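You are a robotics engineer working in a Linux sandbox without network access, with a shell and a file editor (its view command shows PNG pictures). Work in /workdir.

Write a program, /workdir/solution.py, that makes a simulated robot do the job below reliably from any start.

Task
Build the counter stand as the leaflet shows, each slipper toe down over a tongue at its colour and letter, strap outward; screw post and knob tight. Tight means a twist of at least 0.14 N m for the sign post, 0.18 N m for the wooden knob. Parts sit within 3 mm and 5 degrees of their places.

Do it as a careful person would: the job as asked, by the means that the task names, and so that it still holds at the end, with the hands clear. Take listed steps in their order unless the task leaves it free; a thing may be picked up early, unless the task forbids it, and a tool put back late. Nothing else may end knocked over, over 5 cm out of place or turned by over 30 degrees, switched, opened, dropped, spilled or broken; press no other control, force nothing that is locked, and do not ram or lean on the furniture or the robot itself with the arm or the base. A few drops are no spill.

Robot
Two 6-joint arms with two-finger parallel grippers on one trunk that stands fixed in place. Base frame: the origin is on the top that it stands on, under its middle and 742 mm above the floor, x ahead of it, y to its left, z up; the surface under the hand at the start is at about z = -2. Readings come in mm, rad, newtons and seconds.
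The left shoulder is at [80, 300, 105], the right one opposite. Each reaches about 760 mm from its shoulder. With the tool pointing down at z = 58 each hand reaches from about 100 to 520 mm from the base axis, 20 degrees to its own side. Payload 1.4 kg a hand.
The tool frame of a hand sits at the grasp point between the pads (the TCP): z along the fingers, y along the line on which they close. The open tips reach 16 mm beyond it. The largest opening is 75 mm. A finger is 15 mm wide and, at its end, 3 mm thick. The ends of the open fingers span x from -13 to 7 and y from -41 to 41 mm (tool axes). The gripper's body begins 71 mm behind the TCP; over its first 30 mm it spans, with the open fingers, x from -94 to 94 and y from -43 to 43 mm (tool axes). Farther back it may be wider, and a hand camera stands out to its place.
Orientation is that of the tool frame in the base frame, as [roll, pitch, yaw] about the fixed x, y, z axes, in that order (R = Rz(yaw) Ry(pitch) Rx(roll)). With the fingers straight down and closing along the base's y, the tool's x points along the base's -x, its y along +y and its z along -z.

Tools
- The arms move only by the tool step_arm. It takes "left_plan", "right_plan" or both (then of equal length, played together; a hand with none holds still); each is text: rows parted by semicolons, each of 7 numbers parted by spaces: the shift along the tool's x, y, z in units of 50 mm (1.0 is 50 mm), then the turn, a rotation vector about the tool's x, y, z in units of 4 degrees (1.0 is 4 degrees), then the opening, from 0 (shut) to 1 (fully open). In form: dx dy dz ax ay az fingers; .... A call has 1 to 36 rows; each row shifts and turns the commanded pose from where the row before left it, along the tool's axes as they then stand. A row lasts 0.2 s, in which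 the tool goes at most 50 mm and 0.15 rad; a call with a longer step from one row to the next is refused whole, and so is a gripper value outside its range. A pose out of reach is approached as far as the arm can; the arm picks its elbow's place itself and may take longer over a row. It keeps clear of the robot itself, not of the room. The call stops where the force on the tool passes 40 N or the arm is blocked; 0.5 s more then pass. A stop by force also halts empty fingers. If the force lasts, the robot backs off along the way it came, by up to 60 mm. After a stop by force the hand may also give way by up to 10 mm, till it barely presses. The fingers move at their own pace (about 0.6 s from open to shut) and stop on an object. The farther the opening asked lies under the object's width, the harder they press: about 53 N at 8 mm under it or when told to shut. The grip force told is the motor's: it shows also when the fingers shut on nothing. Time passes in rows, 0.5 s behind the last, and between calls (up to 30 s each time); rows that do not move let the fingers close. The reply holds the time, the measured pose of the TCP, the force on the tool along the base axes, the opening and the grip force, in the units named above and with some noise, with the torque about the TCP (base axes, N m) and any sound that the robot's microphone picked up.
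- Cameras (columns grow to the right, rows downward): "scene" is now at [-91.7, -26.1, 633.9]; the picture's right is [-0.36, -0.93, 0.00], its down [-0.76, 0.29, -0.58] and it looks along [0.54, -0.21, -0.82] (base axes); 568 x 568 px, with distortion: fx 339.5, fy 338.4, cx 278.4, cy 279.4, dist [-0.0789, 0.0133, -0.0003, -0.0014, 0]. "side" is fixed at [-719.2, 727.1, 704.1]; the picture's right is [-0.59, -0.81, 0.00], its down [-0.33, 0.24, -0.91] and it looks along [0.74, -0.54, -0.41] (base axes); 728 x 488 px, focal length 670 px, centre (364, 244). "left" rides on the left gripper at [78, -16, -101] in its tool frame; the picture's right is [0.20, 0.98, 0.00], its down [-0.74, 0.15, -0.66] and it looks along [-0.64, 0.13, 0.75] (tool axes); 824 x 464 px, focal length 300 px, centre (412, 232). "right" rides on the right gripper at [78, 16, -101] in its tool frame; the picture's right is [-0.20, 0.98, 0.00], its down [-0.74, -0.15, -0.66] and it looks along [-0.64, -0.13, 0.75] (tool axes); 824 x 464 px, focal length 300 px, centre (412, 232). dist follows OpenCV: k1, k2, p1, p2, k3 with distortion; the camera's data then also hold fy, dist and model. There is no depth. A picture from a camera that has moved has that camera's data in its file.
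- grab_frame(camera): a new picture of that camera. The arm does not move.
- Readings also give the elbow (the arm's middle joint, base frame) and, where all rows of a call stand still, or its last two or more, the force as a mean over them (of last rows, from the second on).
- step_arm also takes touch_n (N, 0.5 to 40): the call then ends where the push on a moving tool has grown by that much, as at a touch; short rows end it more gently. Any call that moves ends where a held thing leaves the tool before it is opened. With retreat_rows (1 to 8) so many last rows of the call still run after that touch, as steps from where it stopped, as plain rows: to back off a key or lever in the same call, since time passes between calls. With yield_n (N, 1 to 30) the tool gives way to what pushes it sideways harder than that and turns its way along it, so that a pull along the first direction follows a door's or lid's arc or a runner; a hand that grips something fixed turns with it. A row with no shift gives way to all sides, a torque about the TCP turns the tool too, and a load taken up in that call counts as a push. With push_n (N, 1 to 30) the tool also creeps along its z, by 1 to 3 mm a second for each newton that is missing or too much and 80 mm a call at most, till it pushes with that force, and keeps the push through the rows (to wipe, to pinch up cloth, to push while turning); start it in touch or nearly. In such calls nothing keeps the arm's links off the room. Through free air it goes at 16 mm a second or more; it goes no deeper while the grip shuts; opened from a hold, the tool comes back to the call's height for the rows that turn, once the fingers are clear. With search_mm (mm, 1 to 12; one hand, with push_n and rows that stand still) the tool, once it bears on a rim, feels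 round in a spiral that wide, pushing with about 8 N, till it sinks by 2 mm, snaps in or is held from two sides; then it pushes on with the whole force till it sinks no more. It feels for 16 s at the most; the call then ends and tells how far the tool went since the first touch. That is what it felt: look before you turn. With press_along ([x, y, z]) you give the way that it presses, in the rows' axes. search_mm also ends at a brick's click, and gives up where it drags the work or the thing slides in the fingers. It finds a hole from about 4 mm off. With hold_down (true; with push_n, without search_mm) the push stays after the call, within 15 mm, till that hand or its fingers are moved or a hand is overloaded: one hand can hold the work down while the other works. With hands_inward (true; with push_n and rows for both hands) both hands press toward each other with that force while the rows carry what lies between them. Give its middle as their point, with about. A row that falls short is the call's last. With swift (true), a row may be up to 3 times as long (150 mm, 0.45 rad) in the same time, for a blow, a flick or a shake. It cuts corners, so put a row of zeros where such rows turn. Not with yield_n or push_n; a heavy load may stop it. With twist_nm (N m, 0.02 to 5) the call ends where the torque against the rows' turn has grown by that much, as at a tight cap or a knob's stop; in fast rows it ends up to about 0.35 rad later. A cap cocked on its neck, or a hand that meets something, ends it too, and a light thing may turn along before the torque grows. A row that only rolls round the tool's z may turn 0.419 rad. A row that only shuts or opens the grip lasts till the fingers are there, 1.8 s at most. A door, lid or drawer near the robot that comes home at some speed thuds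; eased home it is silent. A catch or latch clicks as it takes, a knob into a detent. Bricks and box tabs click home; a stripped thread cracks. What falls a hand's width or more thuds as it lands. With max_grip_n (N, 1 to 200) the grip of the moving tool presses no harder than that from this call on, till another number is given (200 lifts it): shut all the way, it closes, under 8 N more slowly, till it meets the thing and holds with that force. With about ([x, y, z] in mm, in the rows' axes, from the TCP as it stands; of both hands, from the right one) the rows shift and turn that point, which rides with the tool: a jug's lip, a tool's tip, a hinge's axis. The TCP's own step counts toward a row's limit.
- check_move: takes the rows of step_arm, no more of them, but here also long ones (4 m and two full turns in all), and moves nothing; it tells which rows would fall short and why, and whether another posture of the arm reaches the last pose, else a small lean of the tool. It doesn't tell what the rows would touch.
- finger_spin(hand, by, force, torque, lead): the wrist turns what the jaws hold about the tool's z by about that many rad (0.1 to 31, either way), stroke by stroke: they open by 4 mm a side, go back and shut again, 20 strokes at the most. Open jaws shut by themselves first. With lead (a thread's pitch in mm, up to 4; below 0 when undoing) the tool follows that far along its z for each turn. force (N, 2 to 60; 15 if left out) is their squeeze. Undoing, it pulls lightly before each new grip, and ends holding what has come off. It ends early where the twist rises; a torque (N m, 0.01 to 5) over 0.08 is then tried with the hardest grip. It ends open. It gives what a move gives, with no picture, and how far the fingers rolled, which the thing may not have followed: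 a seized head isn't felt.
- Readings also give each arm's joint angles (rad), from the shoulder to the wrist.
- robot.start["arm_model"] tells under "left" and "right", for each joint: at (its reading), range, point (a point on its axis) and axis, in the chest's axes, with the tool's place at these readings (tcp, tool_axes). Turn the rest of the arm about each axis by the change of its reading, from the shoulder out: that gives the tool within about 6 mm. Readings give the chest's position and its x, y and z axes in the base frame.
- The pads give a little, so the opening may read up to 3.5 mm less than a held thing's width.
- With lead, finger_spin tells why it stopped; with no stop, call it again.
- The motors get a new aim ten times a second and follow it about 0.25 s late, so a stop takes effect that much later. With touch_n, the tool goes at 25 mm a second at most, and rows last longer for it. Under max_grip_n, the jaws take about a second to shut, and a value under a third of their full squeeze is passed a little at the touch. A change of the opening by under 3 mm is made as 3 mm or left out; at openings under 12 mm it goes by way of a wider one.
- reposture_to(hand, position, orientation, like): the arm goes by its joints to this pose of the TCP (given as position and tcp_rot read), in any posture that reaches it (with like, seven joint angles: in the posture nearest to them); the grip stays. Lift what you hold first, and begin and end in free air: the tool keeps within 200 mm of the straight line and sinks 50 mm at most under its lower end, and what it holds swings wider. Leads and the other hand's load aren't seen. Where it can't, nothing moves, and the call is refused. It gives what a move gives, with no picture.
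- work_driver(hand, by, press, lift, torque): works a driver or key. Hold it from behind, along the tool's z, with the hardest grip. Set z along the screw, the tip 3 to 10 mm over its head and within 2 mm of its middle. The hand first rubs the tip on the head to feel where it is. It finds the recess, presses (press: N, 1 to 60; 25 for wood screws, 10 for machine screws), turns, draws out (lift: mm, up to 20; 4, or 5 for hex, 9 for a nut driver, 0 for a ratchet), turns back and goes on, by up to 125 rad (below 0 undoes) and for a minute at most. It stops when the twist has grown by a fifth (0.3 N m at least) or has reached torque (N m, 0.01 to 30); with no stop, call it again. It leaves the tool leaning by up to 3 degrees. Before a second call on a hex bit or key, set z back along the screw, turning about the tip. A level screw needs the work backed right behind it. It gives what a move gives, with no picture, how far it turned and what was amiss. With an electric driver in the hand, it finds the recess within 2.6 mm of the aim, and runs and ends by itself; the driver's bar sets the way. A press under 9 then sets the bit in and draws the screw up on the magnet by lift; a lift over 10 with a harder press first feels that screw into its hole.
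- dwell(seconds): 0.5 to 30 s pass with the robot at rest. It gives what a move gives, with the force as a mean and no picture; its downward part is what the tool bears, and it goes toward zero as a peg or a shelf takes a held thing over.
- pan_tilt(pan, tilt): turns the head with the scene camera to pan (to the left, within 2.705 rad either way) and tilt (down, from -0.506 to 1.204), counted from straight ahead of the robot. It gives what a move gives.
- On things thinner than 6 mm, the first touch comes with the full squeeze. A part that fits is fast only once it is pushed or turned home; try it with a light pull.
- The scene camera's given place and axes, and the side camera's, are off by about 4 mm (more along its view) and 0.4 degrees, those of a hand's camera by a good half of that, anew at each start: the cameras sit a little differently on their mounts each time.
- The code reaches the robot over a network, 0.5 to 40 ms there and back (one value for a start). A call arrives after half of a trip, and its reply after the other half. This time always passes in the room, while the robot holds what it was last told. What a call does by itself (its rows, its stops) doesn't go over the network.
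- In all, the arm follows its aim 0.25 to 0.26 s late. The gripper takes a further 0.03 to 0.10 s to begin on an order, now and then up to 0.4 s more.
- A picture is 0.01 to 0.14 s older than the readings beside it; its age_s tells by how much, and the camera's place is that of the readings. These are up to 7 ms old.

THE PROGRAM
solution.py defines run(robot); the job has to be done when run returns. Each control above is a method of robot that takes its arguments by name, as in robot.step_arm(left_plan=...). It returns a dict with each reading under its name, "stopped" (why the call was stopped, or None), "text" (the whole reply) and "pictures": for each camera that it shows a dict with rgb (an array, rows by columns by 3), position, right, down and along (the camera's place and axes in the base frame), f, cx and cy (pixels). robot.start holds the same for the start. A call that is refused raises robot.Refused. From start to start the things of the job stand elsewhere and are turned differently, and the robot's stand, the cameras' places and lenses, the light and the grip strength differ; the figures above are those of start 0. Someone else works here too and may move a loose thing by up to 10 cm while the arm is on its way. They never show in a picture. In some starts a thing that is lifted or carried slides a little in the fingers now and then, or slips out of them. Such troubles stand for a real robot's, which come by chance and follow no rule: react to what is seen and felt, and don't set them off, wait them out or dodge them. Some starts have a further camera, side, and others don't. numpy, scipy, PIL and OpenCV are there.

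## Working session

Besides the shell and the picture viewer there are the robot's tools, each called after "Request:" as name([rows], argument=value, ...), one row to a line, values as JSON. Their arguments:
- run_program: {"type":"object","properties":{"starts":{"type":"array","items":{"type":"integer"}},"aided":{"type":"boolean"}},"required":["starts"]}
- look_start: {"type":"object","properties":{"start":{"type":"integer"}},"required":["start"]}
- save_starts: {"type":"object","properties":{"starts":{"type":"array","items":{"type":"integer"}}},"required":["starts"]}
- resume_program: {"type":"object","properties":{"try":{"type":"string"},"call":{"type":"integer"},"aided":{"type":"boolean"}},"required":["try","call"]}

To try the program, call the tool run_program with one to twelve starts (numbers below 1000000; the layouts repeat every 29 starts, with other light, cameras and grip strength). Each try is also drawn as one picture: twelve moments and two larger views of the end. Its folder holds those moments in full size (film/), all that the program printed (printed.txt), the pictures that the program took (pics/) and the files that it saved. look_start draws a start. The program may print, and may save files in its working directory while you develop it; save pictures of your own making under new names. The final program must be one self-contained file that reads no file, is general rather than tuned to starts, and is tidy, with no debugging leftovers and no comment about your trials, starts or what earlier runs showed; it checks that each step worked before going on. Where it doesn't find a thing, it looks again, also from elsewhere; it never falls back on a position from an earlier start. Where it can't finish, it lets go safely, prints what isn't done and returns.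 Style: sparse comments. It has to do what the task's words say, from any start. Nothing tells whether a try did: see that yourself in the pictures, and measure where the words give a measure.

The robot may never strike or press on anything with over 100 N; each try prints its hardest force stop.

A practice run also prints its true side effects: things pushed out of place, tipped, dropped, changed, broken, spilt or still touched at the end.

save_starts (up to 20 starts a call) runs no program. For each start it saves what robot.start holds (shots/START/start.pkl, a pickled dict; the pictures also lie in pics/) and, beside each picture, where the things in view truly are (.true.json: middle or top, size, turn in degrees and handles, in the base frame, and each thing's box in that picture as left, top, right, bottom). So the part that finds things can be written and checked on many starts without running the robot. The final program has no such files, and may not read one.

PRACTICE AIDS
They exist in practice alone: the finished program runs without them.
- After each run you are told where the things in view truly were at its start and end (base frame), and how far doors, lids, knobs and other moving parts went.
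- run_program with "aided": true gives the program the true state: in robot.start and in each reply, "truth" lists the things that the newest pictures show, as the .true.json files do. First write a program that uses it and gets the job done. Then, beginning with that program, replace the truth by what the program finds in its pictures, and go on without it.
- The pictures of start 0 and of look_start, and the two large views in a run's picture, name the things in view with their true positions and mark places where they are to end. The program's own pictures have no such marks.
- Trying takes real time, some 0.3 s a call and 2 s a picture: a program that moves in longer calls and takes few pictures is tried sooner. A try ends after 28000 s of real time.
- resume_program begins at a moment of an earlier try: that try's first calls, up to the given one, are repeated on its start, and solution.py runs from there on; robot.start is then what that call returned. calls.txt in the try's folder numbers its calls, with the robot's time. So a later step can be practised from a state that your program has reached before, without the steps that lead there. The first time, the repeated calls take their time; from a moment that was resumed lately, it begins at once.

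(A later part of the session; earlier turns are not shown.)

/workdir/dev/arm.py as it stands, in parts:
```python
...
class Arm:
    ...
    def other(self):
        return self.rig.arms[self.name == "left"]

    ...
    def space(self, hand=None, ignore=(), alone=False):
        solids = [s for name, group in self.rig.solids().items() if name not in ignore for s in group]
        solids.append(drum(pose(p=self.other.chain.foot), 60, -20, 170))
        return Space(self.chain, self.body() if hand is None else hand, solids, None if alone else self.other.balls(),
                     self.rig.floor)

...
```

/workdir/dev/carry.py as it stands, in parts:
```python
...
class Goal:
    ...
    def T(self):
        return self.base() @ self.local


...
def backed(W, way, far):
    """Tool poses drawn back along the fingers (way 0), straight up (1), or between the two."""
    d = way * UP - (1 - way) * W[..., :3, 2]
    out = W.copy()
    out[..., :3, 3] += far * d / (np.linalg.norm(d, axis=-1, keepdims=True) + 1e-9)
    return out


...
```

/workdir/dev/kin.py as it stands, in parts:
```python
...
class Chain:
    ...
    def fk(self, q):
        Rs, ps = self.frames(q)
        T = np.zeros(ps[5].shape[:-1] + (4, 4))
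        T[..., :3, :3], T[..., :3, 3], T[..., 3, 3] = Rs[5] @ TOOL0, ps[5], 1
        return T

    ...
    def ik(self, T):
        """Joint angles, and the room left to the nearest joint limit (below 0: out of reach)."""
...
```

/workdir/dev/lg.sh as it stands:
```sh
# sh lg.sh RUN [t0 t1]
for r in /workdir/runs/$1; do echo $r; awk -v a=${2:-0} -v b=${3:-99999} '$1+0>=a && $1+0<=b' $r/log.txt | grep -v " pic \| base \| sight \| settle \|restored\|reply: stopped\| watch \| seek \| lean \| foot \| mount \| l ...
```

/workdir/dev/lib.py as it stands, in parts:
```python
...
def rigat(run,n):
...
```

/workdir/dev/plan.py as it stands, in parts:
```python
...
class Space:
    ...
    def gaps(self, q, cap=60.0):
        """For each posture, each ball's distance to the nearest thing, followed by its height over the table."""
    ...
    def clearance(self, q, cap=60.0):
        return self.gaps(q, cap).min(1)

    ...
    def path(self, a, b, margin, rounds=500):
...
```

Request:
run_program(starts=[62,65,71,72,77,80,85,58], aided=true)

```text
start 62: the program ran to its end; ended at 1921 s after 972 calls; force stops 0; side effects: none; picture: runs/039_start62/film.png
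truly, at the start (base frame, mm): stand base middle [360.0, -126.0, 11.0], turned -92.0 degrees; small orange right-foot slipper middle [369.0, -488.0, 15.0], turned -166.0 degrees; small orange left-foot slipper middle [479.0, 260.0, 15.0], turned -179.0 degrees; small purple right-foot slipper middle [260.0, 289.0, 15.0], turned -146.0 degrees; small purple left-foot slipper middle [550.0, -400.0, 15.0], turned -45.0 degrees; small teal right-foot slipper middle [199.0, -435.0, 15.0], turned -92.0 degrees; small teal left-foot slipper middle [387.0, 245.0, 15.0], turned 176.0 degrees; wooden tongue middle [265.0, 78.0, 57.0], turned -87.0 degrees; wooden tongue middle [299.0, 80.0, 57.0], turned -87.0 degrees; wooden tongue middle [339.0, 82.0, 57.0], turned -87.0 degrees; wooden tongue middle [385.0, 84.0, 57.0], turned -87.0 degrees; wooden tongue middle [425.0, 86.0, 57.0], turned -87.0 degrees; wooden tongue middle [459.0, 88.0, 57.0], turned -87.0 degrees; stand sign middle [162.0, -142.0, 16.0], turned -37.0 degrees; sign post middle [593.0, -221.0, 130.0], turned -122.0 degrees; wooden knob middle [390.0, -292.0, 5.0], turned 161.0 degrees
truly, at the end (base frame, mm): stand base middle [360.0, -126.0, 11.0], turned -92.0 degrees; small orange right-foot slipper middle [278.0, -79.0, 97.0], turned 59.0 degrees; small orange left-foot slipper middle [283.0, -181.0, 95.0], turned 114.0 degrees; small purple right-foot slipper middle [359.0, -221.0, 97.0], turned 178.0 degrees; small purple left-foot slipper middle [440.0, -177.0, 97.0], turned -123.0 degrees; small teal right-foot slipper middle [448.0, -90.0, 96.0], turned -61.0 degrees; small teal left-foot slipper middle [361.0, -32.0, 97.0], turned -3.0 degrees; wooden tongue middle [436.0, -88.0, 58.0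], turned -62.0 degrees; wooden tongue middle [432.0, -171.0, 58.0], turned -122.0 degrees; wooden tongue middle [363.0, -41.0, 58.0], turned 178.0 degrees; wooden tongue middle [357.0, -211.0, 58.0], turned -2.0 degrees; wooden tongue middle [288.0, -82.0, 58.0], turned -122.0 degrees; wooden tongue middle [287.0, -169.0, 59.0], turned -62.0 degrees; stand sign middle [360.0, -126.0, 234.0], turned 89.0 degrees; sign post middle [360.0, -126.0, 145.0], turned -67.0 degrees; wooden knob middle [360.0, -126.0, 273.0], turned 102.0 degrees

start 65: the program ran to its end; ended at 1789 s after 1024 calls; force stops 0; side effects: none; picture: runs/039_start65/film.png
truly, at the start (base frame, mm): stand base middle [538.0, -187.0, 18.0], turned -83.0 degrees; small orange right-foot slipper middle [389.0, -574.0, 22.0], turned 16.0 degrees; small orange left-foot slipper middle [455.0, 202.0, 22.0], turned 180.0 degrees; small purple right-foot slipper middle [188.0, 226.0, 22.0], turned -26.0 degrees; small purple left-foot slipper middle [548.0, -430.0, 22.0], turned 175.0 degrees; small teal right-foot slipper middle [173.0, -592.0, 22.0], turned -161.0 degrees; small teal left-foot slipper middle [350.0, 182.0, 22.0], turned -161.0 degrees; wooden tongue middle [209.0, 25.0, 65.0], turned -84.0 degrees; wooden tongue middle [243.0, 28.0, 65.0], turned -84.0 degrees; wooden tongue middle [283.0, 33.0, 65.0], turned -84.0 degrees; wooden tongue middle [328.0, 38.0, 65.0], turned -84.0 degrees; wooden tongue middle [368.0, 42.0, 65.0], turned -84.0 degrees; wooden tongue middle [402.0, 46.0, 65.0], turned -84.0 degrees; stand sign middle [219.0, -414.0, 23.0], turned 75.0 degrees; sign post middle [411.0, -403.0, 138.0], turned -74.0 degrees; wooden knob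 middle [136.0, -214.0, 12.0], turned -134.0 degrees
truly, at the end (base frame, mm): stand base middle [539.0, -187.0, 18.0], turned -83.0 degrees; small orange right-foot slipper middle [449.0, -156.0, 104.0], turned 69.0 degrees; small orange left-foot slipper middle [456.0, -235.0, 104.0], turned 126.0 degrees; small purple right-foot slipper middle [546.0, -282.0, 105.0], turned -173.0 degrees; small purple left-foot slipper middle [622.0, -235.0, 104.0], turned -114.0 degrees; small teal right-foot slipper middle [616.0, -131.0, 105.0], turned -53.0 degrees; small teal left-foot slipper middle [514.0, -95.0, 103.0], turned 7.0 degrees; wooden tongue middle [549.0, -271.0, 66.0], turned -173.0 degrees; wooden tongue middle [606.0, -135.0, 66.0], turned -53.0 degrees; wooden tongue middle [616.0, -222.0, 66.0], turned -113.0 degrees; wooden tongue middle [525.0, -103.0, 67.0], turned -173.0 degrees; wooden tongue middle [470.0, -236.0, 66.0], turned -53.0 degrees; wooden tongue middle [460.0, -155.0, 66.0], turned -113.0 degrees; stand sign middle [539.0, -186.0, 242.0], turned -81.0 degrees; sign post middle [539.0, -187.0, 152.0], turned 24.0 degrees; wooden knob middle [136.0, -214.0, 12.0], turned -134.0 degrees
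STOP the knob no clear way for the left arm

start 71: the program ran to its end; ended at 2012 s after 993 calls; force stops 0; side effects: none; picture: runs/039_start71/film.png
truly, at the start (base frame, mm): stand base middle [370.0, 180.0, 14.0], turned -97.0 degrees; small orange right-foot slipper middle [371.0, -195.0, 18.0], turned -9.0 degrees; small orange left-foot slipper middle [471.0, 594.0, 18.0], turned 177.0 degrees; small purple right-foot slipper middle [157.0, 617.0, 18.0], turned -110.0 degrees; small purple left-foot slipper middle [510.0, -179.0, 18.0], turned -29.0 degrees; small teal right-foot slipper middle [212.0, -186.0, 18.0], turned -124.0 degrees; small teal left-foot slipper middle [339.0, 578.0, 18.0], turned 162.0 degrees; wooden tongue middle [281.0, 378.0, 60.0], turned -76.0 degrees; wooden tongue middle [314.0, 386.0, 60.0], turned -76.0 degrees; wooden tongue middle [353.0, 396.0, 60.0], turned -76.0 degrees; wooden tongue middle [397.0, 407.0, 60.0], turned -76.0 degrees; wooden tongue middle [436.0, 416.0, 60.0], turned -76.0 degrees; wooden tongue middle [469.0, 425.0, 60.0], turned -76.0 degrees; stand sign middle [623.0, 139.0, 19.0], turned 90.0 degrees; sign post middle [483.0, -22.0, 133.0], turned -126.0 degrees; wooden knob middle [127.0, 45.0, 8.0], turned -78.0 degrees
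truly, at the end (base frame, mm): stand base middle [370.0, 180.0, 14.0], turned -97.0 degrees; small orange right-foot slipper middle [300.0, 244.0, 99.0], turned 53.0 degrees; small orange left-foot slipper middle [281.0, 146.0, 100.0], turned 112.0 degrees; small purple right-foot slipper middle [355.0, 87.0, 100.0], turned 174.0 degrees; small purple left-foot slipper middle [447.0, 126.0, 100.0], turned -128.0 degrees; small teal right-foot slipper middle [461.0, 205.0, 98.0], turned -61.0 degrees; small teal left-foot slipper middle [382.0, 274.0, 100.0], turned -8.0 degrees; wooden tongue middle [291.0, 148.0, 61.0], turned -67.0 degrees; wooden tongue middle [380.0, 264.0, 61.0], turned 173.0 degrees; wooden tongue middle [449.0, 210.0, 62.0], turned -67.0 degrees; wooden tongue middle [437.0, 129.0, 61.0], turned -127.0 degrees; wooden tongue middle [359.0, 96.0, 61.0], turned 173.0 degrees; wooden tongue middle [303.0, 232.0, 61.0], turned -127.0 degrees; stand sign middle [369.0, 180.0, 237.0], turned -96.0 degrees; sign post middle [370.0, 180.0, 148.0], turned -104.0 degrees; wooden knob middle [370.0, 180.0, 276.0], turned 12.0 degrees

start 72: the program ran to its end; ended at 923 s after 539 calls; force stops 0; side effects: none; picture: runs/039_start72/film.png
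truly, at the start (base frame, mm): stand base middle [369.0, -143.0, 20.0], turned -16.0 degrees; small orange right-foot slipper middle [316.0, -515.0, 24.0], turned -5.0 degrees; small orange left-foot slipper middle [512.0, 229.0, 24.0], turned 176.0 degrees; small purple right-foot slipper middle [280.0, 219.0, 24.0], turned -171.0 degrees; small purple left-foot slipper middle [462.0, -634.0, 24.0], turned 137.0 degrees; small teal right-foot slipper middle [169.0, -434.0, 24.0], turned 106.0 degrees; small teal left-foot slipper middle [407.0, 238.0, 24.0], turned 178.0 degrees; wooden tongue middle [237.0, 86.0, 66.0], turned -100.0 degrees; wooden tongue middle [270.0, 80.0, 66.0], turned -100.0 degrees; wooden tongue middle [310.0, 73.0, 66.0], turned -100.0 degrees; wooden tongue middle [355.0, 66.0, 66.0], turned -100.0 degrees; wooden tongue middle [394.0, 59.0, 66.0], turned -100.0 degrees; wooden tongue middle [428.0, 53.0, 66.0], turned -100.0 degrees; stand sign middle [184.0, -316.0, 25.0], turned 7.0 degrees; sign post middle [376.0, -357.0, 139.0], turned -135.0 degrees; wooden knob middle [176.0, -124.0, 14.0], turned 113.0 degrees
truly, at the end (base frame, mm): stand base middle [369.0, -143.0, 20.0], turned -16.0 degrees; small orange right-foot slipper middle [301.0, -209.0, 107.0], turned 134.0 degrees; small orange left-foot slipper middle [392.0, -236.0, 107.0], turned -166.0 degrees; small purple right-foot slipper middle [462.0, -166.0, 107.0], turned -106.0 degrees; small purple left-foot slipper middle [435.0, -80.0, 108.0], turned -46.0 degrees; small teal right-foot slipper middle [169.0, -434.0, 24.0], turned 106.0 degrees; small teal left-foot slipper middle [407.0, 238.0, 24.0], turned 178.0 degrees; wooden tongue middle [389.0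, -225.0, 67.0], turned -166.0 degrees; wooden tongue middle [349.0, -63.0, 67.0], turned -166.0 degrees; wooden tongue middle [451.0, -166.0, 67.0], turned -106.0 degrees; wooden tongue middle [430.0, -84.0, 67.0], turned -46.0 degrees; wooden tongue middle [309.0, -202.0, 67.0], turned -46.0 degrees; wooden tongue middle [289.0, -120.0, 67.0], turned -106.0 degrees; stand sign middle [184.0, -316.0, 25.0], turned 7.0 degrees; sign post middle [377.0, -357.0, 139.0], turned -135.0 degrees; wooden knob middle [176.0, -124.0, 14.0], turned 113.0 degrees
STOP the slipper at teal R no clear way for the right arm

start 77: the program ran to its end; ended at 2114 s after 1076 calls; force stops 0; side effects: none; picture: runs/039_start77/film.png
truly, at the start (base frame, mm): stand base middle [408.0, 137.0, 16.0], turned -85.0 degrees; small orange right-foot slipper middle [370.0, -202.0, 20.0], turned 4.0 degrees; small orange left-foot slipper middle [449.0, 531.0, 20.0], turned 179.0 degrees; small purple right-foot slipper middle [140.0, 550.0, 20.0], turned 171.0 degrees; small purple left-foot slipper middle [566.0, -258.0, 20.0], turned -173.0 degrees; small teal right-foot slipper middle [156.0, -282.0, 20.0], turned 6.0 degrees; small teal left-foot slipper middle [295.0, 517.0, 20.0], turned -179.0 degrees; wooden tongue middle [223.0, 372.0, 63.0], turned -106.0 degrees; wooden tongue middle [256.0, 363.0, 63.0], turned -106.0 degrees; wooden tongue middle [294.0, 352.0, 63.0], turned -106.0 degrees; wooden tongue middle [338.0, 340.0, 63.0], turned -106.0 degrees; wooden tongue middle [377.0, 329.0, 63.0], turned -106.0 degrees; wooden tongue middle [410.0, 320.0, 63.0], turned -106.0 degrees; stand sign middle [164.0, -31.0, 21.0], turned -64.0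 degrees; sign post middle [540.0, -63.0, 136.0], turned -123.0 degrees; wooden knob middle [184.0, 221.0, 10.0], turned -33.0 degrees
truly, at the end (base frame, mm): stand base middle [408.0, 137.0, 16.0], turned -86.0 degrees; small orange right-foot slipper middle [329.0, 189.0, 101.0], turned 68.0 degrees; small orange left-foot slipper middle [334.0, 78.0, 102.0], turned 120.0 degrees; small purple right-foot slipper middle [403.0, 43.0, 100.0], turned -168.0 degrees; small purple left-foot slipper middle [497.0, 107.0, 100.0], turned -123.0 degrees; small teal right-foot slipper middle [483.0, 194.0, 102.0], turned -54.0 degrees; small teal left-foot slipper middle [412.0, 232.0, 101.0], turned 3.0 degrees; wooden tongue middle [333.0, 177.0, 65.0], turned -116.0 degrees; wooden tongue middle [338.0, 89.0, 64.0], turned -56.0 degrees; wooden tongue middle [486.0, 103.0, 65.0], turned -116.0 degrees; wooden tongue middle [411.0, 52.0, 65.0], turned -176.0 degrees; wooden tongue middle [403.0, 222.0, 64.0], turned -176.0 degrees; wooden tongue middle [477.0, 185.0, 64.0], turned -56.0 degrees; stand sign middle [408.0, 136.0, 240.0], turned -85.0 degrees; sign post middle [408.0, 137.0, 150.0], turned -89.0 degrees; wooden knob middle [408.0, 137.0, 279.0], turned -146.0 degrees

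start 80: the program ran to its end; ended at 2016 s after 1044 calls; force stops 0; side effects: none; picture: runs/039_start80/film.png
truly, at the start (base frame, mm): stand base middle [303.0, 133.0, 15.0], turned -82.0 degrees; small orange right-foot slipper middle [349.0, -294.0, 19.0], turned 3.0 degrees; small orange left-foot slipper middle [384.0, 479.0, 19.0], turned -169.0 degrees; small purple right-foot slipper middle [114.0, 534.0, 19.0], turned -118.0 degrees; small purple left-foot slipper middle [573.0, -242.0, 19.0], turned 60.0 degrees; small teal right-foot slipper middle [166.0, -164.0, 19.0], turned -23.0 degrees; small teal left-foot slipper middle [263.0, 482.0, 19.0], turned -178.0 degrees; wooden tongue middle [162.0, 318.0, 61.0], turned -84.0 degrees; wooden tongue middle [196.0, 322.0, 61.0], turned -84.0 degrees; wooden tongue middle [236.0, 327.0, 61.0], turned -84.0 degrees; wooden tongue middle [281.0, 332.0, 61.0], turned -84.0 degrees; wooden tongue middle [321.0, 336.0, 61.0], turned -84.0 degrees; wooden tongue middle [355.0, 340.0, 61.0], turned -84.0 degrees; stand sign middle [518.0, 148.0, 20.0], turned 24.0 degrees; sign post middle [547.0, 1.0, 134.0], turned -117.0 degrees; wooden knob middle [344.0, -145.0, 9.0], turned -27.0 degrees
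truly, at the end (base frame, mm): stand base middle [303.0, 132.0, 15.0], turned -82.0 degrees; small orange right-foot slipper middle [219.0, 174.0, 100.0], turned 73.0 degrees; small orange left-foot slipper middle [237.0, 64.0, 99.0], turned 127.0 degrees; small purple right-foot slipper middle [308.0, 38.0, 100.0], turned -170.0 degrees; small purple left-foot slipper middle [387.0, 87.0, 100.0], turned -112.0 degrees; small teal right-foot slipper middle [385.0, 180.0, 99.0], turned -47.0 degrees; small teal left-foot slipper middle [279.0, 224.0, 99.0], turned 3.0 degrees; wooden tongue middle [314.0, 48.0, 62.0], turned -172.0 degrees; wooden tongue middle [238.0, 78.0, 63.0], turned -52.0 degrees; wooden tongue middle [225.0, 164.0, 62.0], turned 68.0 degrees; wooden tongue middle [381.0, 99.0, 62.0], turned -112.0 degrees; wooden tongue middle [372.0, 182.0, 63.0], turned -52.0 degrees; wooden tongue middle [288.0, 216.0, 63.0], turned -172.0 degrees; stand sign middle [303.0, 133.0, 238.0], turned -82.0 degrees; sign post middle [303.0, 132.0, 148.0], turned -48.0 degrees; wooden knob middle [303.0, 132.0, 277.0], turned -34.0 degrees

start 85: the program ran to its end; ended at 1506 s after 843 calls; force stops 0; side effects: none; picture: runs/039_start85/film.png
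truly, at the start (base frame, mm): stand base middle [287.0, 230.0, 16.0], turned 4.0 degrees; small orange right-foot slipper middle [333.0, -131.0, 20.0], turned -1.0 degrees; small orange left-foot slipper middle [412.0, 599.0, 20.0], turned -179.0 degrees; small purple right-foot slipper middle [123.0, 579.0, 20.0], turned 63.0 degrees; small purple left-foot slipper middle [484.0, -36.0, 20.0], turned -41.0 degrees; small teal right-foot slipper middle [163.0, -101.0, 20.0], turned -76.0 degrees; small teal left-foot slipper middle [314.0, 580.0, 20.0], turned -177.0 degrees; wooden tongue middle [163.0, 431.0, 62.0], turned -87.0 degrees; wooden tongue middle [197.0, 432.0, 62.0], turned -87.0 degrees; wooden tongue middle [237.0, 435.0, 62.0], turned -87.0 degrees; wooden tongue middle [283.0, 437.0, 62.0], turned -87.0 degrees; wooden tongue middle [323.0, 439.0, 62.0], turned -87.0 degrees; wooden tongue middle [357.0, 441.0, 62.0], turned -87.0 degrees; stand sign middle [562.0, 280.0, 21.0], turned 152.0 degrees; sign post middle [479.0, 183.0, 136.0], turned -87.0 degrees; wooden knob middle [92.0, 31.0, 10.0], turned -179.0 degrees
truly, at the end (base frame, mm): stand base middle [288.0, 230.0, 16.0], turned 4.0 degrees; small orange right-foot slipper middle [246.0, 145.0, 102.0], turned 154.0 degrees; small orange left-foot slipper middle [340.0, 150.0, 102.0], turned -145.0 degrees; small purple right-foot slipper middle [383.0, 236.0, 102.0], turned -86.0 degrees; small purple left-foot slipper middle [330.0, 315.0, 102.0], turned -26.0 degrees; small teal right-foot slipper middle [237.0, 309.0, 102.0], turned 35.0 degrees; small teal left-foot slipper middle [193.0, 228.0, 102.0], turned 93.0 degrees; wooden tongue middle [203.0, 224.0, 63.0],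 turned -86.0 degrees; wooden tongue middle [241.0, 300.0, 63.0], turned -146.0 degrees; wooden tongue middle [372.0, 236.0, 63.0], turned -86.0 degrees; wooden tongue middle [325.0, 306.0, 63.0], turned 154.0 degrees; wooden tongue middle [250.0, 154.0, 63.0], turned 154.0 degrees; wooden tongue middle [335.0, 159.0, 63.0], turned -146.0 degrees; stand sign middle [562.0, 280.0, 21.0], turned 152.0 degrees; sign post middle [288.0, 230.0, 153.0], turned 74.0 degrees; wooden knob middle [92.0, 31.0, 10.0], turned -179.0 degrees
STOP the post the post does not get tight

start 58: the program ran to its end; ended at 1935 s after 983 calls; force stops 0; side effects: none; picture: runs/039_start58/film.png
truly, at the start (base frame, mm): stand base middle [394.0, -194.0, 13.0], turned -82.0 degrees; small orange right-foot slipper middle [388.0, -584.0, 17.0], turned -14.0 degrees; small orange left-foot slipper middle [428.0, 163.0, 17.0], turned -172.0 degrees; small purple right-foot slipper middle [150.0, 161.0, 17.0], turned 86.0 degrees; small purple left-foot slipper middle [573.0, -595.0, 17.0], turned 173.0 degrees; small teal right-foot slipper middle [220.0, -543.0, 17.0], turned -2.0 degrees; small teal left-foot slipper middle [297.0, 160.0, 17.0], turned 177.0 degrees; wooden tongue middle [272.0, 7.0, 59.0], turned -93.0 degrees; wooden tongue middle [306.0, 5.0, 59.0], turned -93.0 degrees; wooden tongue middle [346.0, 2.0, 59.0], turned -93.0 degrees; wooden tongue middle [392.0, 0.0, 59.0], turned -93.0 degrees; wooden tongue middle [432.0, -3.0, 59.0], turned -93.0 degrees; wooden tongue middle [466.0, -5.0, 59.0], turned -93.0 degrees; stand sign middle [202.0, -306.0, 18.0], turned -88.0 degrees; sign post middle [516.0, -383.0, 133.0], turned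 -85.0 degrees; wooden knob middle [323.0, -389.0, 7.0], turned 174.0 degrees
truly, at the end (base frame, mm): stand base middle [394.0, -194.0, 13.0], turned -82.0 degrees; small orange right-foot slipper middle [305.0, -160.0, 99.0], turned 68.0 degrees; small orange left-foot slipper middle [319.0, -251.0, 99.0], turned 127.0 degrees; small purple right-foot slipper middle [409.0, -287.0, 99.0], turned -172.0 degrees; small purple left-foot slipper middle [480.0, -233.0, 99.0], turned -114.0 degrees; small teal right-foot slipper middle [475.0, -145.0, 98.0], turned -51.0 degrees; small teal left-foot slipper middle [368.0, -102.0, 98.0], turned 6.0 degrees; wooden tongue middle [472.0, -226.0, 60.0], turned -112.0 degrees; wooden tongue middle [462.0, -144.0, 61.0], turned -52.0 degrees; wooden tongue middle [405.0, -277.0, 60.0], turned -172.0 degrees; wooden tongue middle [379.0, -110.0, 61.0], turned -172.0 degrees; wooden tongue middle [327.0, -245.0, 60.0], turned -52.0 degrees; wooden tongue middle [315.0, -162.0, 60.0], turned -112.0 degrees; stand sign middle [393.0, -194.0, 236.0], turned 97.0 degrees; sign post middle [394.0, -194.0, 147.0], turned -17.0 degrees; wooden knob middle [394.0, -194.0, 275.0], turned 126.0 degrees
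```

```bash
cd /workdir/dev; for s in 62 65 71 72 77 80 85 58; do echo == $s; grep TROUBLE ../runs/039_start$s/log.txt | cut -c1-100; done; sh lg.sh 039_start72 890 930 | tail -22;  sh lg.sh 039_start65 1730 1800 | grep -v TRUE | tail -20
```

```text
== 62
== 65
1769.6 TROUBLE no clear way for the left arm
1771.1 TROUBLE no clear way for the left arm
1772.5 TROUBLE no clear way for the left arm
1774.0 TROUBLE no clear way for the left arm
1775.5 TROUBLE no clear way for the left arm
1777.0 TROUBLE no clear way for the left arm
== 71
== 72
 893.2 TROUBLE no clear way for the right arm
 895.9 TROUBLE no clear way for the right arm
 898.6 TROUBLE no clear way for the right arm
 901.2 TROUBLE no clear way for the right arm
 903.9 TROUBLE no clear way for the right arm
 906.5 TROUBLE no clear way for the right arm
== 77
== 80
 250.2 TROUBLE the tongue 2 is not in the hand as expected
1199.4 TROUBLE the post does not go onto its pin
1626.9 TROUBLE no clear way for the left arm
== 85
1262.2 TROUBLE the post does not get tight
1302.9 TROUBLE the post does not get tight
1353.0 TROUBLE the post does not get tight
1422.2 TROUBLE the post does not get tight
1458.3 TROUBLE the post does not get tight
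1491.7 TROUBLE the post does not get tight
== 58
 898.6 TROUBLE no clear way for the right arm
 901.2 TAKE teal slipper 2 right grasp 190 [0.4 22.0 18.7] [0.00 -0.64 -0.77] 64.00 cost 5.78 0.00
 901.2 CHECKPOINT 520 
 901.2 TROUBLE no clear way for the right arm
 903.9 TAKE teal slipper 2 right grasp 190 [0.4 22.0 18.7] [0.00 -0.64 -0.77] 64.00 cost 5.78 0.00
 903.9 CHECKPOINT 525 
 903.9 TROUBLE no clear way for the right arm
 906.5 TAKE teal slipper 2 right grasp 190 [0.4 22.0 18.7] [0.00 -0.64 -0.77] 64.00 cost 5.78 0.00
 906.5 CHECKPOINT 530 
 906.5 TROUBLE no clear way for the right arm
 915.1 DESYNC left [41.4 -14.9 8.0 -3.0 -36.1 11.5] 4.06 0.02
 922.0 END
 923.0 TRUE small orange right-foot slipper 4 [94.8 0.2 79.0] yaw 0.00 tilt 96
 923.0 TRUE small orange left-foot slipper 5 [95.8 -0.2 79.0] yaw 0.00 tilt 96
 923.0 TRUE small purple right-foot slipper 0 [95.7 3.5 79.0] yaw 0.00 tilt 96
 923.0 TRUE small purple left-foot slipper 1 [91.2 -0.5 80.0] yaw 0.00 tilt 92
 923.0 TRUE wooden tongue 5 [84.4 -0.4 39.0] yaw 0.00 tilt 3
 923.0 TRUE wooden tongue 2 [82.5 0.1 39.0] yaw 0.00 tilt 0
 923.0 TRUE wooden tongue 0 [85.2 0.5 39.0] yaw 0.00 tilt 3
 923.0 TRUE wooden tongue 1 [84.9 0.1 39.0] yaw 0.00 tilt 3
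 923.0 TRUE wooden tongue 4 [84.1 0.8 39.0] yaw 0.00 tilt 3
 923.0 TRUE wooden tongue 3 [83.2 -0.1 39.0] yaw 0.00 tilt 2
1772.5 TROUBLE no clear way for the left arm
1774.0 TAKE knob left grasp 243 [-0.9 3.4 25.5] [0.18 -0.68 -0.71] 32 cost 20.69 0.00
1774.0    reply: left hand would fall short row 2, 3, 4 (row 2: the arm would meet the robot's body; short by 4.0 mm and 0.035 rad; no clear posture r
1774.0    reply: left hand would fall short row 2, 3, 4 (row 2: the arm would meet the robot's body; short by 4.0 mm and 0.035 rad; no clear posture r
1774.0    reply: left hand would fall short row 2, 3, 4 (row 2: the arm would meet the robot's body; short by 4.0 mm and 0.035 rad; no clear posture r
1774.0 CHECKPOINT 1006 
1774.0 TROUBLE no clear way for the left arm
1775.5 TAKE knob left grasp 243 [-0.9 3.4 25.5] [0.18 -0.68 -0.71] 32 cost 20.69 0.00
1775.5    reply: left hand would fall short row 2, 3, 4 (row 2: the arm would meet the robot's body; short by 4.0 mm and 0.035 rad; no clear posture r
1775.5    reply: left hand would fall short row 2, 3, 4 (row 2: the arm would meet the robot's body; short by 4.0 mm and 0.035 rad; no clear posture r
1775.5    reply: left hand would fall short row 2, 3, 4 (row 2: the arm would meet the robot's body; short by 4.0 mm and 0.035 rad; no clear posture r
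1775.5 CHECKPOINT 1011 
1775.5 TROUBLE no clear way for the left arm
1777.0 TAKE knob left grasp 243 [-0.9 3.4 25.5] [0.18 -0.68 -0.71] 32 cost 20.69 0.00
1777.0    reply: left hand would fall short row 2, 3, 4 (row 2: the arm would meet the robot's body; short by 4.0 mm and 0.035 rad; no clear posture r
1777.0    reply: left hand would fall short row 2, 3, 4 (row 2: the arm would meet the robot's body; short by 4.0 mm and 0.035 rad; no clear posture r
1777.0    reply: left hand would fall short row 2, 3, 4 (row 2: the arm would meet the robot's body; short by 4.0 mm and 0.035 rad; no clear posture r
1777.0 CHECKPOINT 1016 
1777.0 TROUBLE no clear way for the left arm
1788.4 END
```

```bash
cd /workdir/dev; sed -n 60,157p plan.py; sed -n '/^def rigat/,$p' lib.py
```

```text
    return np.vstack([PALM_BALLS, finger, finger * [1, -1, 1, 1]])


def arm_balls(chain, q, hand):
    Rs, ps = chain.frames(q)
    parts = [(Rs[j], ps[j], b) for j, b in ARM_BALLS.items()] + [(Rs[5] @ TOOL0, ps[5], hand)]
    P = np.concatenate([b[:, :3] @ np.swapaxes(R, -1, -2) + p[..., None, :] for R, p, b in parts], -2)
    return P, np.concatenate([b[:, 3] for _, _, b in parts])


def wary(r):
    """The radii of an arm's balls toward the other arm, from whose wrist the robot keeps well away."""
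    return r + 20 * (np.arange(len(r)) == 14)


class Space:
    """What one arm, with what it holds, has to keep clear of."""

    def __init__(self, chain, hand, solids, other, floor):
        self.chain, self.hand, self.solids, self.other, self.floor = chain, hand, solids, other, floor
        self.column = drum(pose(p=chain.foot), 70, -20, 150)
        self.middles = np.array([s[0][:3, 3] for s in solids])
        self.sizes = np.array([[np.linalg.norm(s[1])] for s in solids])

    def gaps(self, q, cap=60.0):
        """For each posture, each ball's distance to the nearest thing, followed by its height over the table."""
        P, r = arm_balls(self.chain, np.atleast_2d(q), self.hand)
        d = np.full(P.shape[:2], float(cap))
        flat, radii, best = P.reshape(-1, 3), np.tile(r, len(P)), d.reshape(-1)
        lo, hi = (flat - radii[:, None]).min(0) - cap, (flat + radii[:, None]).max(0) + cap
        for k in np.flatnonzero(((self.middles + self.sizes > lo) & (self.middles - self.sizes < hi)).all(1)):
            off = flat - self.middles[k]
            near = np.flatnonzero(np.einsum("ij,ij->i", off, off) < (self.sizes[k] + radii + cap) ** 2)
            if len(near):
                best[near] = np.minimum(best[near], solid_distance(self.solids[k], flat[near]) - radii[near])
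        n = len(self.hand)
        own = (np.linalg.norm(P[:, -n:, None] - P[:, None, :5], axis=-1) - r[:5]).min(2)
        d[:, -n:] = np.minimum(d[:, -n:], np.minimum(own, solid_distance(self.column, P[:, -n:])) - r[-n:])
        if self.other is not None:
            d = np.minimum(d, ball_gaps(P, wary(r), *self.other).min(2) - 6)
        return np.hstack([d, P[..., 2] - self.floor - r])

    def clearance(self, q, cap=60.0):
        return self.gaps(q, cap).min(1)

    def free(self, a, b, margin, ends):
        q = np.linspace(a, b, int(travel(a, b) / 9) + 2)
        need = np.repeat([margin, 2.5 * margin], len(ends[0][1]) // 2)
        for end, has in ends:
            need = np.minimum(need, has - 1 + 0.12 * travel(q, end)[:, None])
        return all((self.gaps(q[k::4], margin + 1) >= need[k::4]).all() for k in range(min(4, len(q))))

    def path(self, a, b, margin, rounds=500):
        ends = [(q, self.gaps(q)[0]) for q in (a, b)]
        if self.free(a, b, margin, ends):
            return [a, b]
        rng = np.random.default_rng(0)
        trees = [([a], [-1]), ([b], [-1])]
        lo = np.maximum(np.minimum(a, b) - [0.7, 0.9, 0.9, 1.0, 0.7, 0.7], self.chain.lo + 0.03)
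        hi = np.minimum(np.maximum(a, b) + [0.7, 0.3, 0.7, 0.7, 0.7, 0.7], self.chain.hi - 0.03)

        def grow(tree, goal, steps):
            nodes, parents = tree
            k = int(np.argmin(travel(np.array(nodes), goal)))
            for _ in range(steps):
                far = travel(nodes[k], goal)
                q = nodes[k] + (goal - nodes[k]) * min(1, 90 / max(far, 1e-6))
                if self.chain.ik(self.chain.fk(q))[1] < 0 or not self.free(nodes[k], q, margin, ends):
                    break
                nodes.append(q)
                parents.append(k)
                k = len(nodes) - 1
                if far <= 90:
                    return k, True
            return k, False

        def branch(tree, k):
            return [] if k < 0 else branch(tree, tree[1][k]) + [tree[0][k]]

        for i in range(rounds):
            one, two = trees[i % 2], trees[1 - i % 2]
            k, _ = grow(one, rng.uniform(lo, hi), 3)
            m, met = grow(two, one[0][k], 40)
            if met:
                way = branch(one, k) + branch(two, m)[::-1]
                return self.shorten(way[::-1] if i % 2 else way, margin, ends)
        return None

    def shorten(self, way, margin, ends):
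        out, i = [way[0]], 0
        while i < len(way) - 1:
            i = next((j for j in range(len(way) - 1, i + 1, -1) if self.free(way[i], way[j], margin, ends)), i + 1)
            out.append(way[i])
        return out


def travel(a, b):
    return np.linalg.norm((a - b) * [480, 450, 380, 240, 180, 110], axis=-1)
def rigat(run,n):
    d=cpload(run,n); st=pickle.load(open('/workdir/shots/0/start.pkl','rb'))
    class R: start=st; Refused=KeyError
    rig=Rig(R); vars(rig.cal).update(d['cal']); vars(rig).update(d['rig'])
    for a,s in zip(rig.arms,d['arms']): vars(a.drive).update(s.pop('drive')); vars(a).update(s); a.set_limits(); a.chain.stance=a.stance()
    for k,s in d['things'].items():
        kind,hand=s.pop('kind'),s.pop('hand'); t=rig.things[k]; seats=s.pop('seats'); s.pop('misses',0); vars(t).update(s)
        if kind=='Slipper': t.wear(t.foot)
        if kind=='Rack': t.fill({rig.things[n]:T for n,T in seats.items()})
        if hand: t.hand=rig.arms[hand=='right']; t.hand.held=t
    job=Job(rig); job.tongues,job.slippers=({k:rig.things[n] for k,n in d.items()} for d in getattr(rig,'jobstate',({},{})))
    return rig,job

def rigview(run,n,_c={}):
    if run not in _c: _c[run]=rigat(run,max(int(os.path.basename(f)[2:-4]) for f in glob.glob(rdir(run)+'/cp*.pkl')))
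    rig,job=_c[run]; v=load(run,n); d=v.d
    class A: pass
    arms={}
    for a in rig.arms:
        x=arms[a.name]=A(); s=d['arms'][a.name]; x.name=a.name; x.T=s['T']; x.b=arm_balls(a.chain,s['q'],hand_balls(s['gap']))
    for k,s in d['things'].items():
        t=rig.things[k]; t.T,t.grip,t.hand,t.lost=s['T'],s['grip'],arms.get(s['hand']),False
    if d['cam']!='scene': v.arm=arms[d['cam']]; v.balls=arms['left' if d['cam']=='right' else 'right'].b
    return rig,job,v
```

```bash
cd /workdir/dev; sed -n 1,59p plan.py; grep -h "would fall short" ../runs/03[59]*/log.txt | sed 's/.*(row [0-9]*: //; s/;.*//' | sort | uniq -c; grep -c "would fall short" ../runs/03[59]*/log.txt; cat > q.py <<'E'
from lib import *
for run,n,name,a,g in (('039_start72',520,'teal slipper 2',1,190),('039_start65',1006,'knob',0,243)):
    rig,job=rigat(run,n); t=rig.things[name]; arm=rig.arms[a]
    W=t.T@t.grasps[g]; poses=np.array([backed(W,0,f) for f in (60,48,36,0)])
    q,room=arm.chain.ik(poses); sp=arm.space()
    print(run,'now',arm.q,sp.clearance(arm.q),sp.gaps(arm.q).argmin(),'other',arm.other.q,'\n',q,room,sp.clearance(q),sp.gaps(q).argmin(1),arm.chain.lo,arm.chain.hi,W[:3,3],arm.chain.ik(arm.chain.fk(arm.q)))
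    for m,r in ((24,100),(14,200),(7,400),(7,2000)):
        t0=time.time(); p=sp.path(arm.q,q[0],m,r); print(m,p and np.array(p),time.time()-t0)
E
python3 q.py; sh lg.sh 039_start80 1590 1640 | cut -c1-200
```

```text
# Collision model and path search. The arm is a set of balls; things are boxes and upright drums.

def balls(a, b, r, n, r2=None):
    return np.column_stack([np.linspace(a, b, n), np.linspace(r, r if r2 is None else r2, n)])


def box(T, half):
    return T, np.array(half, float), False


def drum(T, radius, z0, z1):
    return T @ pose(p=[0, 0, (z0 + z1) / 2]), np.array([radius, radius, (z1 - z0) / 2]), True


def solid_distance(solid, P):
    T, half, round_ = solid
    d = np.abs((P - T[:3, 3]) @ T[:3, :3])
    if round_:
        d = np.stack([np.hypot(d[..., 0], d[..., 1]) - half[0], d[..., 2] - half[2]], -1)
    else:
        d = d - half
    out = np.maximum(d, 0)
    return np.sqrt((out * out).sum(-1)) + np.minimum(d.max(-1), 0)


def ball_gaps(P, r, Q, s):
    return np.sqrt(np.maximum((P * P).sum(-1)[..., None] - 2 * P @ Q.T + (Q * Q).sum(-1), 0)) - r[:, None] - s


def ray_entry(solid, eye, D, grow):
    """Share of each ray eye + t D at which it enters the solid, or infinity."""
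    T, half, round_ = solid
    o, d, half = (eye - T[:3, 3]) @ T[:3, :3], D @ T[:3, :3] + 1e-9, half + grow
    ends = np.sort([(-half - o) / d, (half - o) / d], 0)
    first, last = ends[0].max(1), ends[1].min(1)
    if round_:
        a, b = (d[:, :2] ** 2).sum(1), d[:, :2] @ o[:2]
        root = np.sqrt(np.maximum(b * b - a * (o[:2] @ o[:2] - half[0] ** 2), 0))
        first, last = np.maximum(first, (-b - root) / a), np.minimum(last, (root - b) / a)
    return np.where((first < last) & (last > 0), first, np.inf)


ARM_BALLS = {
    1: balls([0, 0, -220], [0, 0, 0], 45, 6, 55),
    2: np.vstack([balls([-200, 0, 0], [-170, 0, 0], 50, 2), balls([-130, 0, 0], [0, 0, 0], 38, 5, 42)]),
    3: np.array([[-35, 0, 35, 34], [0, 0, 65, 42], [0, 0, 0, 38]], float),
}


PALM_BALLS = np.vstack([balls([-44, 0, -140], [-44, 0, -108], 36, 2), balls([-24, -30, -84], [-24, 30, -84], 20, 3),
                        balls([-64, -30, -84], [-64, 30, -84], 20, 3), balls([0, 0, -112], [55, 0, -104], 12, 4, 20),
                        [[82, -12, -105, 24], [82, 12, -105, 24]]])
FINGER_BALLS = np.vstack([balls([4, 1.5, 12], [2, 3, -10], 4.5, 4, 6), balls([-7, 1.5, 10], [-21, 3, -11], 4.5, 4, 6),
                          balls([-1, 5, -22], [-5, 10, -58], 9, 3, 15), balls([-25, 5, -22], [-58, 10, -66], 9, 4, 17),
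                          [[-25, 10, -52, 14]]])


def hand_balls(gap, trim=0.0):
    finger = FINGER_BALLS + [0, gap / 2, 0, -trim]
      1 the arm would meet the other arm
     36 the arm would meet the robot's body
../runs/035_start63/log.txt:0
../runs/035_start68/log.txt:0
../runs/035_start73/log.txt:0
../runs/035_start78/log.txt:0
../runs/039_start58/log.txt:0
../runs/039_start62/log.txt:0
../runs/039_start65/log.txt:18
../runs/039_start71/log.txt:0
../runs/039_start72/log.txt:18
../runs/039_start77/log.txt:1
../runs/039_start80/log.txt:0
../runs/039_start85/log.txt:0
039_start72 now [ 0.39 -0.23  1.6   1.23  0.14 -1.38] [30.05] 30 other [-0.81 -0.03  2.07 -0.12 -0.02 -0.06] 
 [[-2.07  0.04  2.34  1.27  0.49  0.69]
 [-2.04  0.04  2.38  1.22  0.5   0.72]
 [-2.01  0.05  2.42  1.16  0.52  0.75]
 [-1.92  0.07  2.54  0.97  0.56  0.85]] [0.26 0.32 0.38 0.43] [22.02 13.26  7.55  1.18] [34 34 34 41] [-2.57 -1.52  0.49 -1.47 -1.5  -2.  ] [2.55 2.04 2.97 1.53 1.53 2.06] [ 135.9  -440.41   20.47] (array([ 0.39, -0.23,  1.6 ,  1.23,  0.14, -1.38]), array(0.3))
24 [[ 0.39 -0.23  1.6   1.23  0.14 -1.38]
 [-0.39 -0.33  1.5   0.91  0.47 -0.07]
 [-2.1  -0.01  2.12  1.27  0.45  0.81]
 [-2.07  0.04  2.34  1.27  0.49  0.69]] 0.20906734466552734
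14 [[ 0.39 -0.23  1.6   1.23  0.14 -1.38]
 [-0.54 -0.3   1.58  0.95  0.47  0.01]
 [-2.07  0.04  2.34  1.27  0.49  0.69]] 0.07872986793518066
7 [[ 0.39 -0.23  1.6   1.23  0.14 -1.38]
 [-0.54 -0.3   1.58  0.95  0.47  0.01]
 [-2.07  0.04  2.34  1.27  0.49  0.69]] 0.07277417182922363
7 [[ 0.39 -0.23  1.6   1.23  0.14 -1.38]
 [-0.54 -0.3   1.58  0.95  0.47  0.01]
 [-2.07  0.04  2.34  1.27  0.49  0.69]] 0.07105708122253418
039_start65 now [-1.4   0.42  1.6   0.44 -0.07  0.07] [39.99] 28 other [-1.21  0.25  0.77  1.2   0.   -0.  ] 
 [[-1.48  0.35  1.79  0.23  0.17 -0.19]
 [-1.48  0.39  1.77  0.21  0.17 -0.19]
 [-1.47  0.43  1.75  0.19  0.16 -0.19]
 [-1.46  0.55  1.67  0.15  0.16 -0.18]] [1.04 1.05 1.05 1.07] [ 1.9   9.25 16.06  4.67] [28 28 46 48] [-2.53 -1.51  0.49 -1.45 -1.53 -2.06] [2.58 2.05 2.97 1.53 1.47 1.92] [ 138.45 -215.78   24.09] (array([-1.4 ,  0.42,  1.6 ,  0.44, -0.07,  0.07]), array(1.1))
24 [[-1.4   0.42  1.6   0.44 -0.07  0.07]
 [-1.43  0.27  1.6   0.11  0.2  -0.03]
 [-1.48  0.35  1.79  0.23  0.17 -0.19]] 0.018082857131958008
14 [[-1.4   0.42  1.6   0.44 -0.07  0.07]
 [-1.48  0.35  1.79  0.23  0.17 -0.19]] 0.003021717071533203
7 [[-1.4   0.42  1.6   0.44 -0.07  0.07]
 [-1.48  0.35  1.79  0.23  0.17 -0.19]] 0.002943754196166992
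7 [[-1.4   0.42  1.6   0.44 -0.07  0.07]
 [-1.48  0.35  1.79  0.23  0.17 -0.19]] 0.0029497146606445312
/workdir/runs/039_start80
1592.5 sign down [-0.7 -0.1 26.4] [-1.6 0.3 -3.3]
1595.4 sign down [-0.7 -0.6 4.2] [-1.3 0.4 -1.7]
1598.4 sign down [0.5 -0.3 -1.7] [-1.8 1.2 -2.7]
1601.8 MOUNTED sign [0.37 0.34 0.44 -0.19 0.34 0.32]
1601.8 sign off 59.32 0.00
1610.0 closed 19.40 20 55.20 [1.8 0.2 0.1] [2.2 0.4 0.5 -0.3 0.3 0.0]
1618.4 MOUNTED sign [-0.09 -0.38 0.23 0.02 -0.22 -0.51]
1618.4 sign off -0.88 0.00
1620.1 TRUE stand sign 1 [0.0 0.0 215.0] yaw 0.00 tilt 0
1620.1 TRUE sign post 1 [0.0 0.0 125.0] yaw 4.00 tilt 0
1620.1 CHECKPOINT 886 the knob cpu 100
1621.5 TAKE knob left grasp 279 [-2.5 2.5 25.5] [0.50 -0.50 -0.71] 32 cost 5.79 0.00
1626.9 CHECKPOINT 890 
1626.9 TROUBLE no clear way for the left arm
1634.2 TAKE knob left grasp 279 [-2.5 2.5 25.5] [0.50 -0.50 -0.71] 32 cost 5.79 0.00
```

```bash
cd /workdir/dev; grep -h "would fall short" ../runs/039_start72/log.txt | head -3 | cut -c1-500; grep -h "would fall short" ../runs/039_start65/log.txt | head -1 | cut -c1-500; grep -h "robot's body" ../runs/0[12]*/log.txt | cut -c1-100 | wc -l; cat > q.py <<'E'
from lib import *
rig,job=rigat('039_start80',890); t=rig.things['knob']; arm=rig.arms[0]
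W=t.T@t.grasps[279]; poses=np.array([backed(W,0,f) for f in (60,48,36,0)])
q,room=arm.chain.ik(poses); sp=arm.space()
print('now',arm.q,sp.clearance(arm.q),sp.gaps(arm.q).argmin(),'other',arm.other.q,'\n',q,room,sp.clearance(q),sp.gaps(q).argmin(1))
for m,r in ((24,100),(14,200),(7,400),(7,2000)):
    t0=time.time(); p=sp.path(arm.q,q[0],m,r); print(m,p and np.array(p),time.time()-t0)
E
python3 q.py; grep -A8 "1621.5 TAKE" ../runs/039_start80/log.txt | cut -c1-200; sh lg.sh 039_start85 1060 1360 | grep -v TRUE | cut -c1-130
```

```text
 893.2    reply: right hand would fall short row 24 (row 24: the arm would meet the robot's body; short by 5.0 mm and 0.017 rad; no clear posture reaches the last pose from here; it does with the tool turned by [0.384, 0.14, 0.332] rad about the base axes)
 893.2    reply: right hand would fall short row 21 (row 21: the arm would meet the robot's body; short by 3.0 mm and 0.035 rad; no clear posture reaches the last pose from here; it does with the tool turned by [0.384, 0.122, 0.332] rad about the base axes)
 893.2    reply: right hand would fall short row 21 (row 21: the arm would meet the robot's body; short by 3.0 mm and 0.035 rad; no clear posture reaches the last pose from here; it does with the tool turned by [0.384, 0.122, 0.332] rad about the base axes)
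1769.6    reply: left hand would fall short row 2, 3, 4 (row 2: the arm would meet the robot's body; short by 4.0 mm and 0.035 rad; no clear posture reaches the last pose from here)
0
now [ 0.04 -0.2   1.77  1.38 -1.22  1.33] [3.46] 33 other [-1.2  -0.5   1.48  1.21 -0.01  0.  ] 
 [[-1.09  0.37  1.8   0.21  0.17 -0.19]
 [-1.08  0.41  1.78  0.19  0.16 -0.19]
 [-1.08  0.45  1.76  0.17  0.16 -0.19]
 [-1.07  0.57  1.68  0.13  0.15 -0.18]] [1.17 1.19 1.21 1.19] [28.8  24.73 13.9  -1.18] [29 30 46 46]
24 None 0.357990026473999
14 None 0.7710399627685547
7 None 1.631037950515747
7 None 7.164979934692383
1621.5 TAKE knob left grasp 279 [-2.5 2.5 25.5] [0.50 -0.50 -0.71] 32 cost 5.79 0.00
1626.9 CHECKPOINT 890 
1626.9 TROUBLE no clear way for the left arm
1634.2   pic 894 scene the knob
1634.2   seek rack 0.71/0.87 0.71/0.87 0.06/0.18 0.06/0.18
1634.2   seek knob 0.61/0.91
1634.2 TAKE knob left grasp 279 [-2.5 2.5 25.5] [0.50 -0.50 -0.71] 32 cost 5.79 0.00
1642.1   pic 898 scene the knob
1642.1   seek rack 0.20/0.98 0.20/0.98
/workdir/runs/039_start85
1061.8 closed 47.70 57.00 6.10 [-0.9 0.5 -1.9] [-0.50 0.99 0.97 -0.27 -0.17 -0.02]
1065.1 PASS teal slipper 2 to right 479 [-13.9 -62.0 9.2] [0.87 0.50 0.00] 18.40 5.72 7.35
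1088.2 closed 17.40 18.40 5.70 [0.3 -0.4 -2.2] [-4.0 0.7 1.5 -0.0 -0.7 -0.6]
1122.1 threading [3.1 -11.3 -1.0] [1.2 3.6 2.4]
1122.1 threaded [3.0 -10.4 3.0]
1132.9 threading [1.4 -4.6 -1.4] [1.4 4.3 2.5]
1132.9 threaded [0.4 -4.3 -1.1]
1143.1 MOUNTED teal slipper 2 [0.1 1.8 1.8 -1.1 -0.6 1.0]
1144.4 CHECKPOINT 625 the post cpu 99
1145.6 TAKE post left grasp 113 [0.0 0.0 174.0] [0.35 -0.61 -0.71] 25 cost 2.86 0.00
1157.3 closed 23.70 25 57.40 [-1.5 -1.2 -4.7] [-0.1 -1.3 -1.6 0.1 -0.2 0.1]
1182.5 feel 1 4
1196.0 seat 0 [1.3 -0.2 -6.9] [1.4 0.9 1.2]
1196.0 seated? [0.9 0.5 -6.8]
1202.8 thread -90.00 -1.00 0.74 [-2.0 -3.0 -9.4]
1210.5 SCREW left [-0.71 0.00 -0.71] -0.71 -144.00 -258.00 -215.25 5.50
1228.1 stroke 0.00 0.17 None 114.19 23.40 [-0.07 -0.23 0.03] [-2.6 -1.8 -0.1]
1236.3 left stopped in row 3 the torque grew by the amount asked
1236.3 stroke 0.32 0.17 stopped in row 3  6.94 23.40 [0.11 0.06 -0.04] [-0.4 2.0 -0.2]
1242.0 left stopped in row 6 the torque grew by the amount asked
1242.0 stroke 0.48 0.28 stopped in row 6  3.57 23.10 [0.23 -0.02 0.00] [-1.9 1.6 -1.4]
1248.5 left stopped in row 10 the torque grew by the amount asked
1248.5 stroke 0.48 0.28 stopped in row 10 10.75 23.10 [0.10 -0.13 -0.03] [-0.70 -0.10 0.80]
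1255.8 left stopped in row 8 the torque grew by the amount asked
1255.8 stroke 0.48 0.19 stopped in row 8  8.84 23.70 [0.20 0.02 -0.05] [-1.8 1.7 -0.5]
1262.2 MOUNTED post [1.5 -0.3 3.6 -0.0 0.0 -0.0]
1262.2 CHECKPOINT 689 
1262.2 TROUBLE the post does not get tight
1262.2 SCREW left [-0.71 0.00 -0.71] -0.71 -144.00 -258.00 -215.25 3.56
1273.0 left stopped in row 5 the torque grew by the amount asked
1273.0 stroke 0.00 0.17 stopped in row 5  16.14 22.80 [0.05 0.05 -0.02] [-0.6 1.4 -1.3]
1281.8 left stopped in row 17 the torque grew by the amount asked
1281.8 stroke 0.16 0.28 stopped in row 17 22.46 22.80 [0.19 0.04 0.01] [-1.4 0.2 -1.4]
1290.2 left stopped in row 13 the torque grew by the amount asked
1290.2 stroke 0.16 0.28 stopped in row 13 17.28 22.80 [0.13 0.12 -0.05] [-1.5 0.3 -1.6]
1296.3 left stopped in row 4 the torque grew by the amount asked
1296.3 stroke 0.16 0.19 stopped in row 4  2.14 23.10 [0.28 -0.02 -0.03] [-1.00 0.10 -1.00]
1302.9 MOUNTED post [-0.1 -0.1 3.2 0.0 -0.0 0.0]
1302.9 CHECKPOINT 713 
1302.9 TROUBLE the post does not get tight
1302.9 SCREW left [-0.71 0.00 -0.71] -0.71 -144.00 -258.00 -215.25 3.20
1318.6 stroke 0.00 0.17 None 113.01 22.80 [0.08 0.09 0.11] [-2.5 -0.3 3.2]
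1326.2 left stopped in row 3 the torque grew by the amount asked
1326.2 stroke 0.31 0.17 stopped in row 3  1.71 22.80 [-0.05 -0.01 0.05] [-0.4 0.1 1.2]
1332.6 left stopped in row 10 the torque grew by the amount asked
1332.6 stroke 0.47 0.28 stopped in row 10 8.95 22.80 [-0.01 0.07 -0.05] [-1.4 1.3 -0.4]
1341.1 left stopped in row 16 the torque grew by the amount asked
1341.1 stroke 0.47 0.28 stopped in row 16 21.12 22.80 [0.20 0.08 -0.01] [-1.5 0.7 -1.4]
1346.4 left stopped in row 3 the torque grew by the amount asked
1346.4 stroke 0.47 0.19 stopped in row 3  0.85 23.10 [0.21 -0.15 -0.06] [-0.7 1.4 -1.5]
1353.0 MOUNTED post [0.1 0.1 3.0 -0.0 0.0 -0.0]
1353.0 CHECKPOINT 741 
1353.0 TROUBLE the post does not get tight
1353.0 SCREW left [-0.71 0.00 -0.71] -0.71 -144.00 -258.00 -215.25 3.05
```

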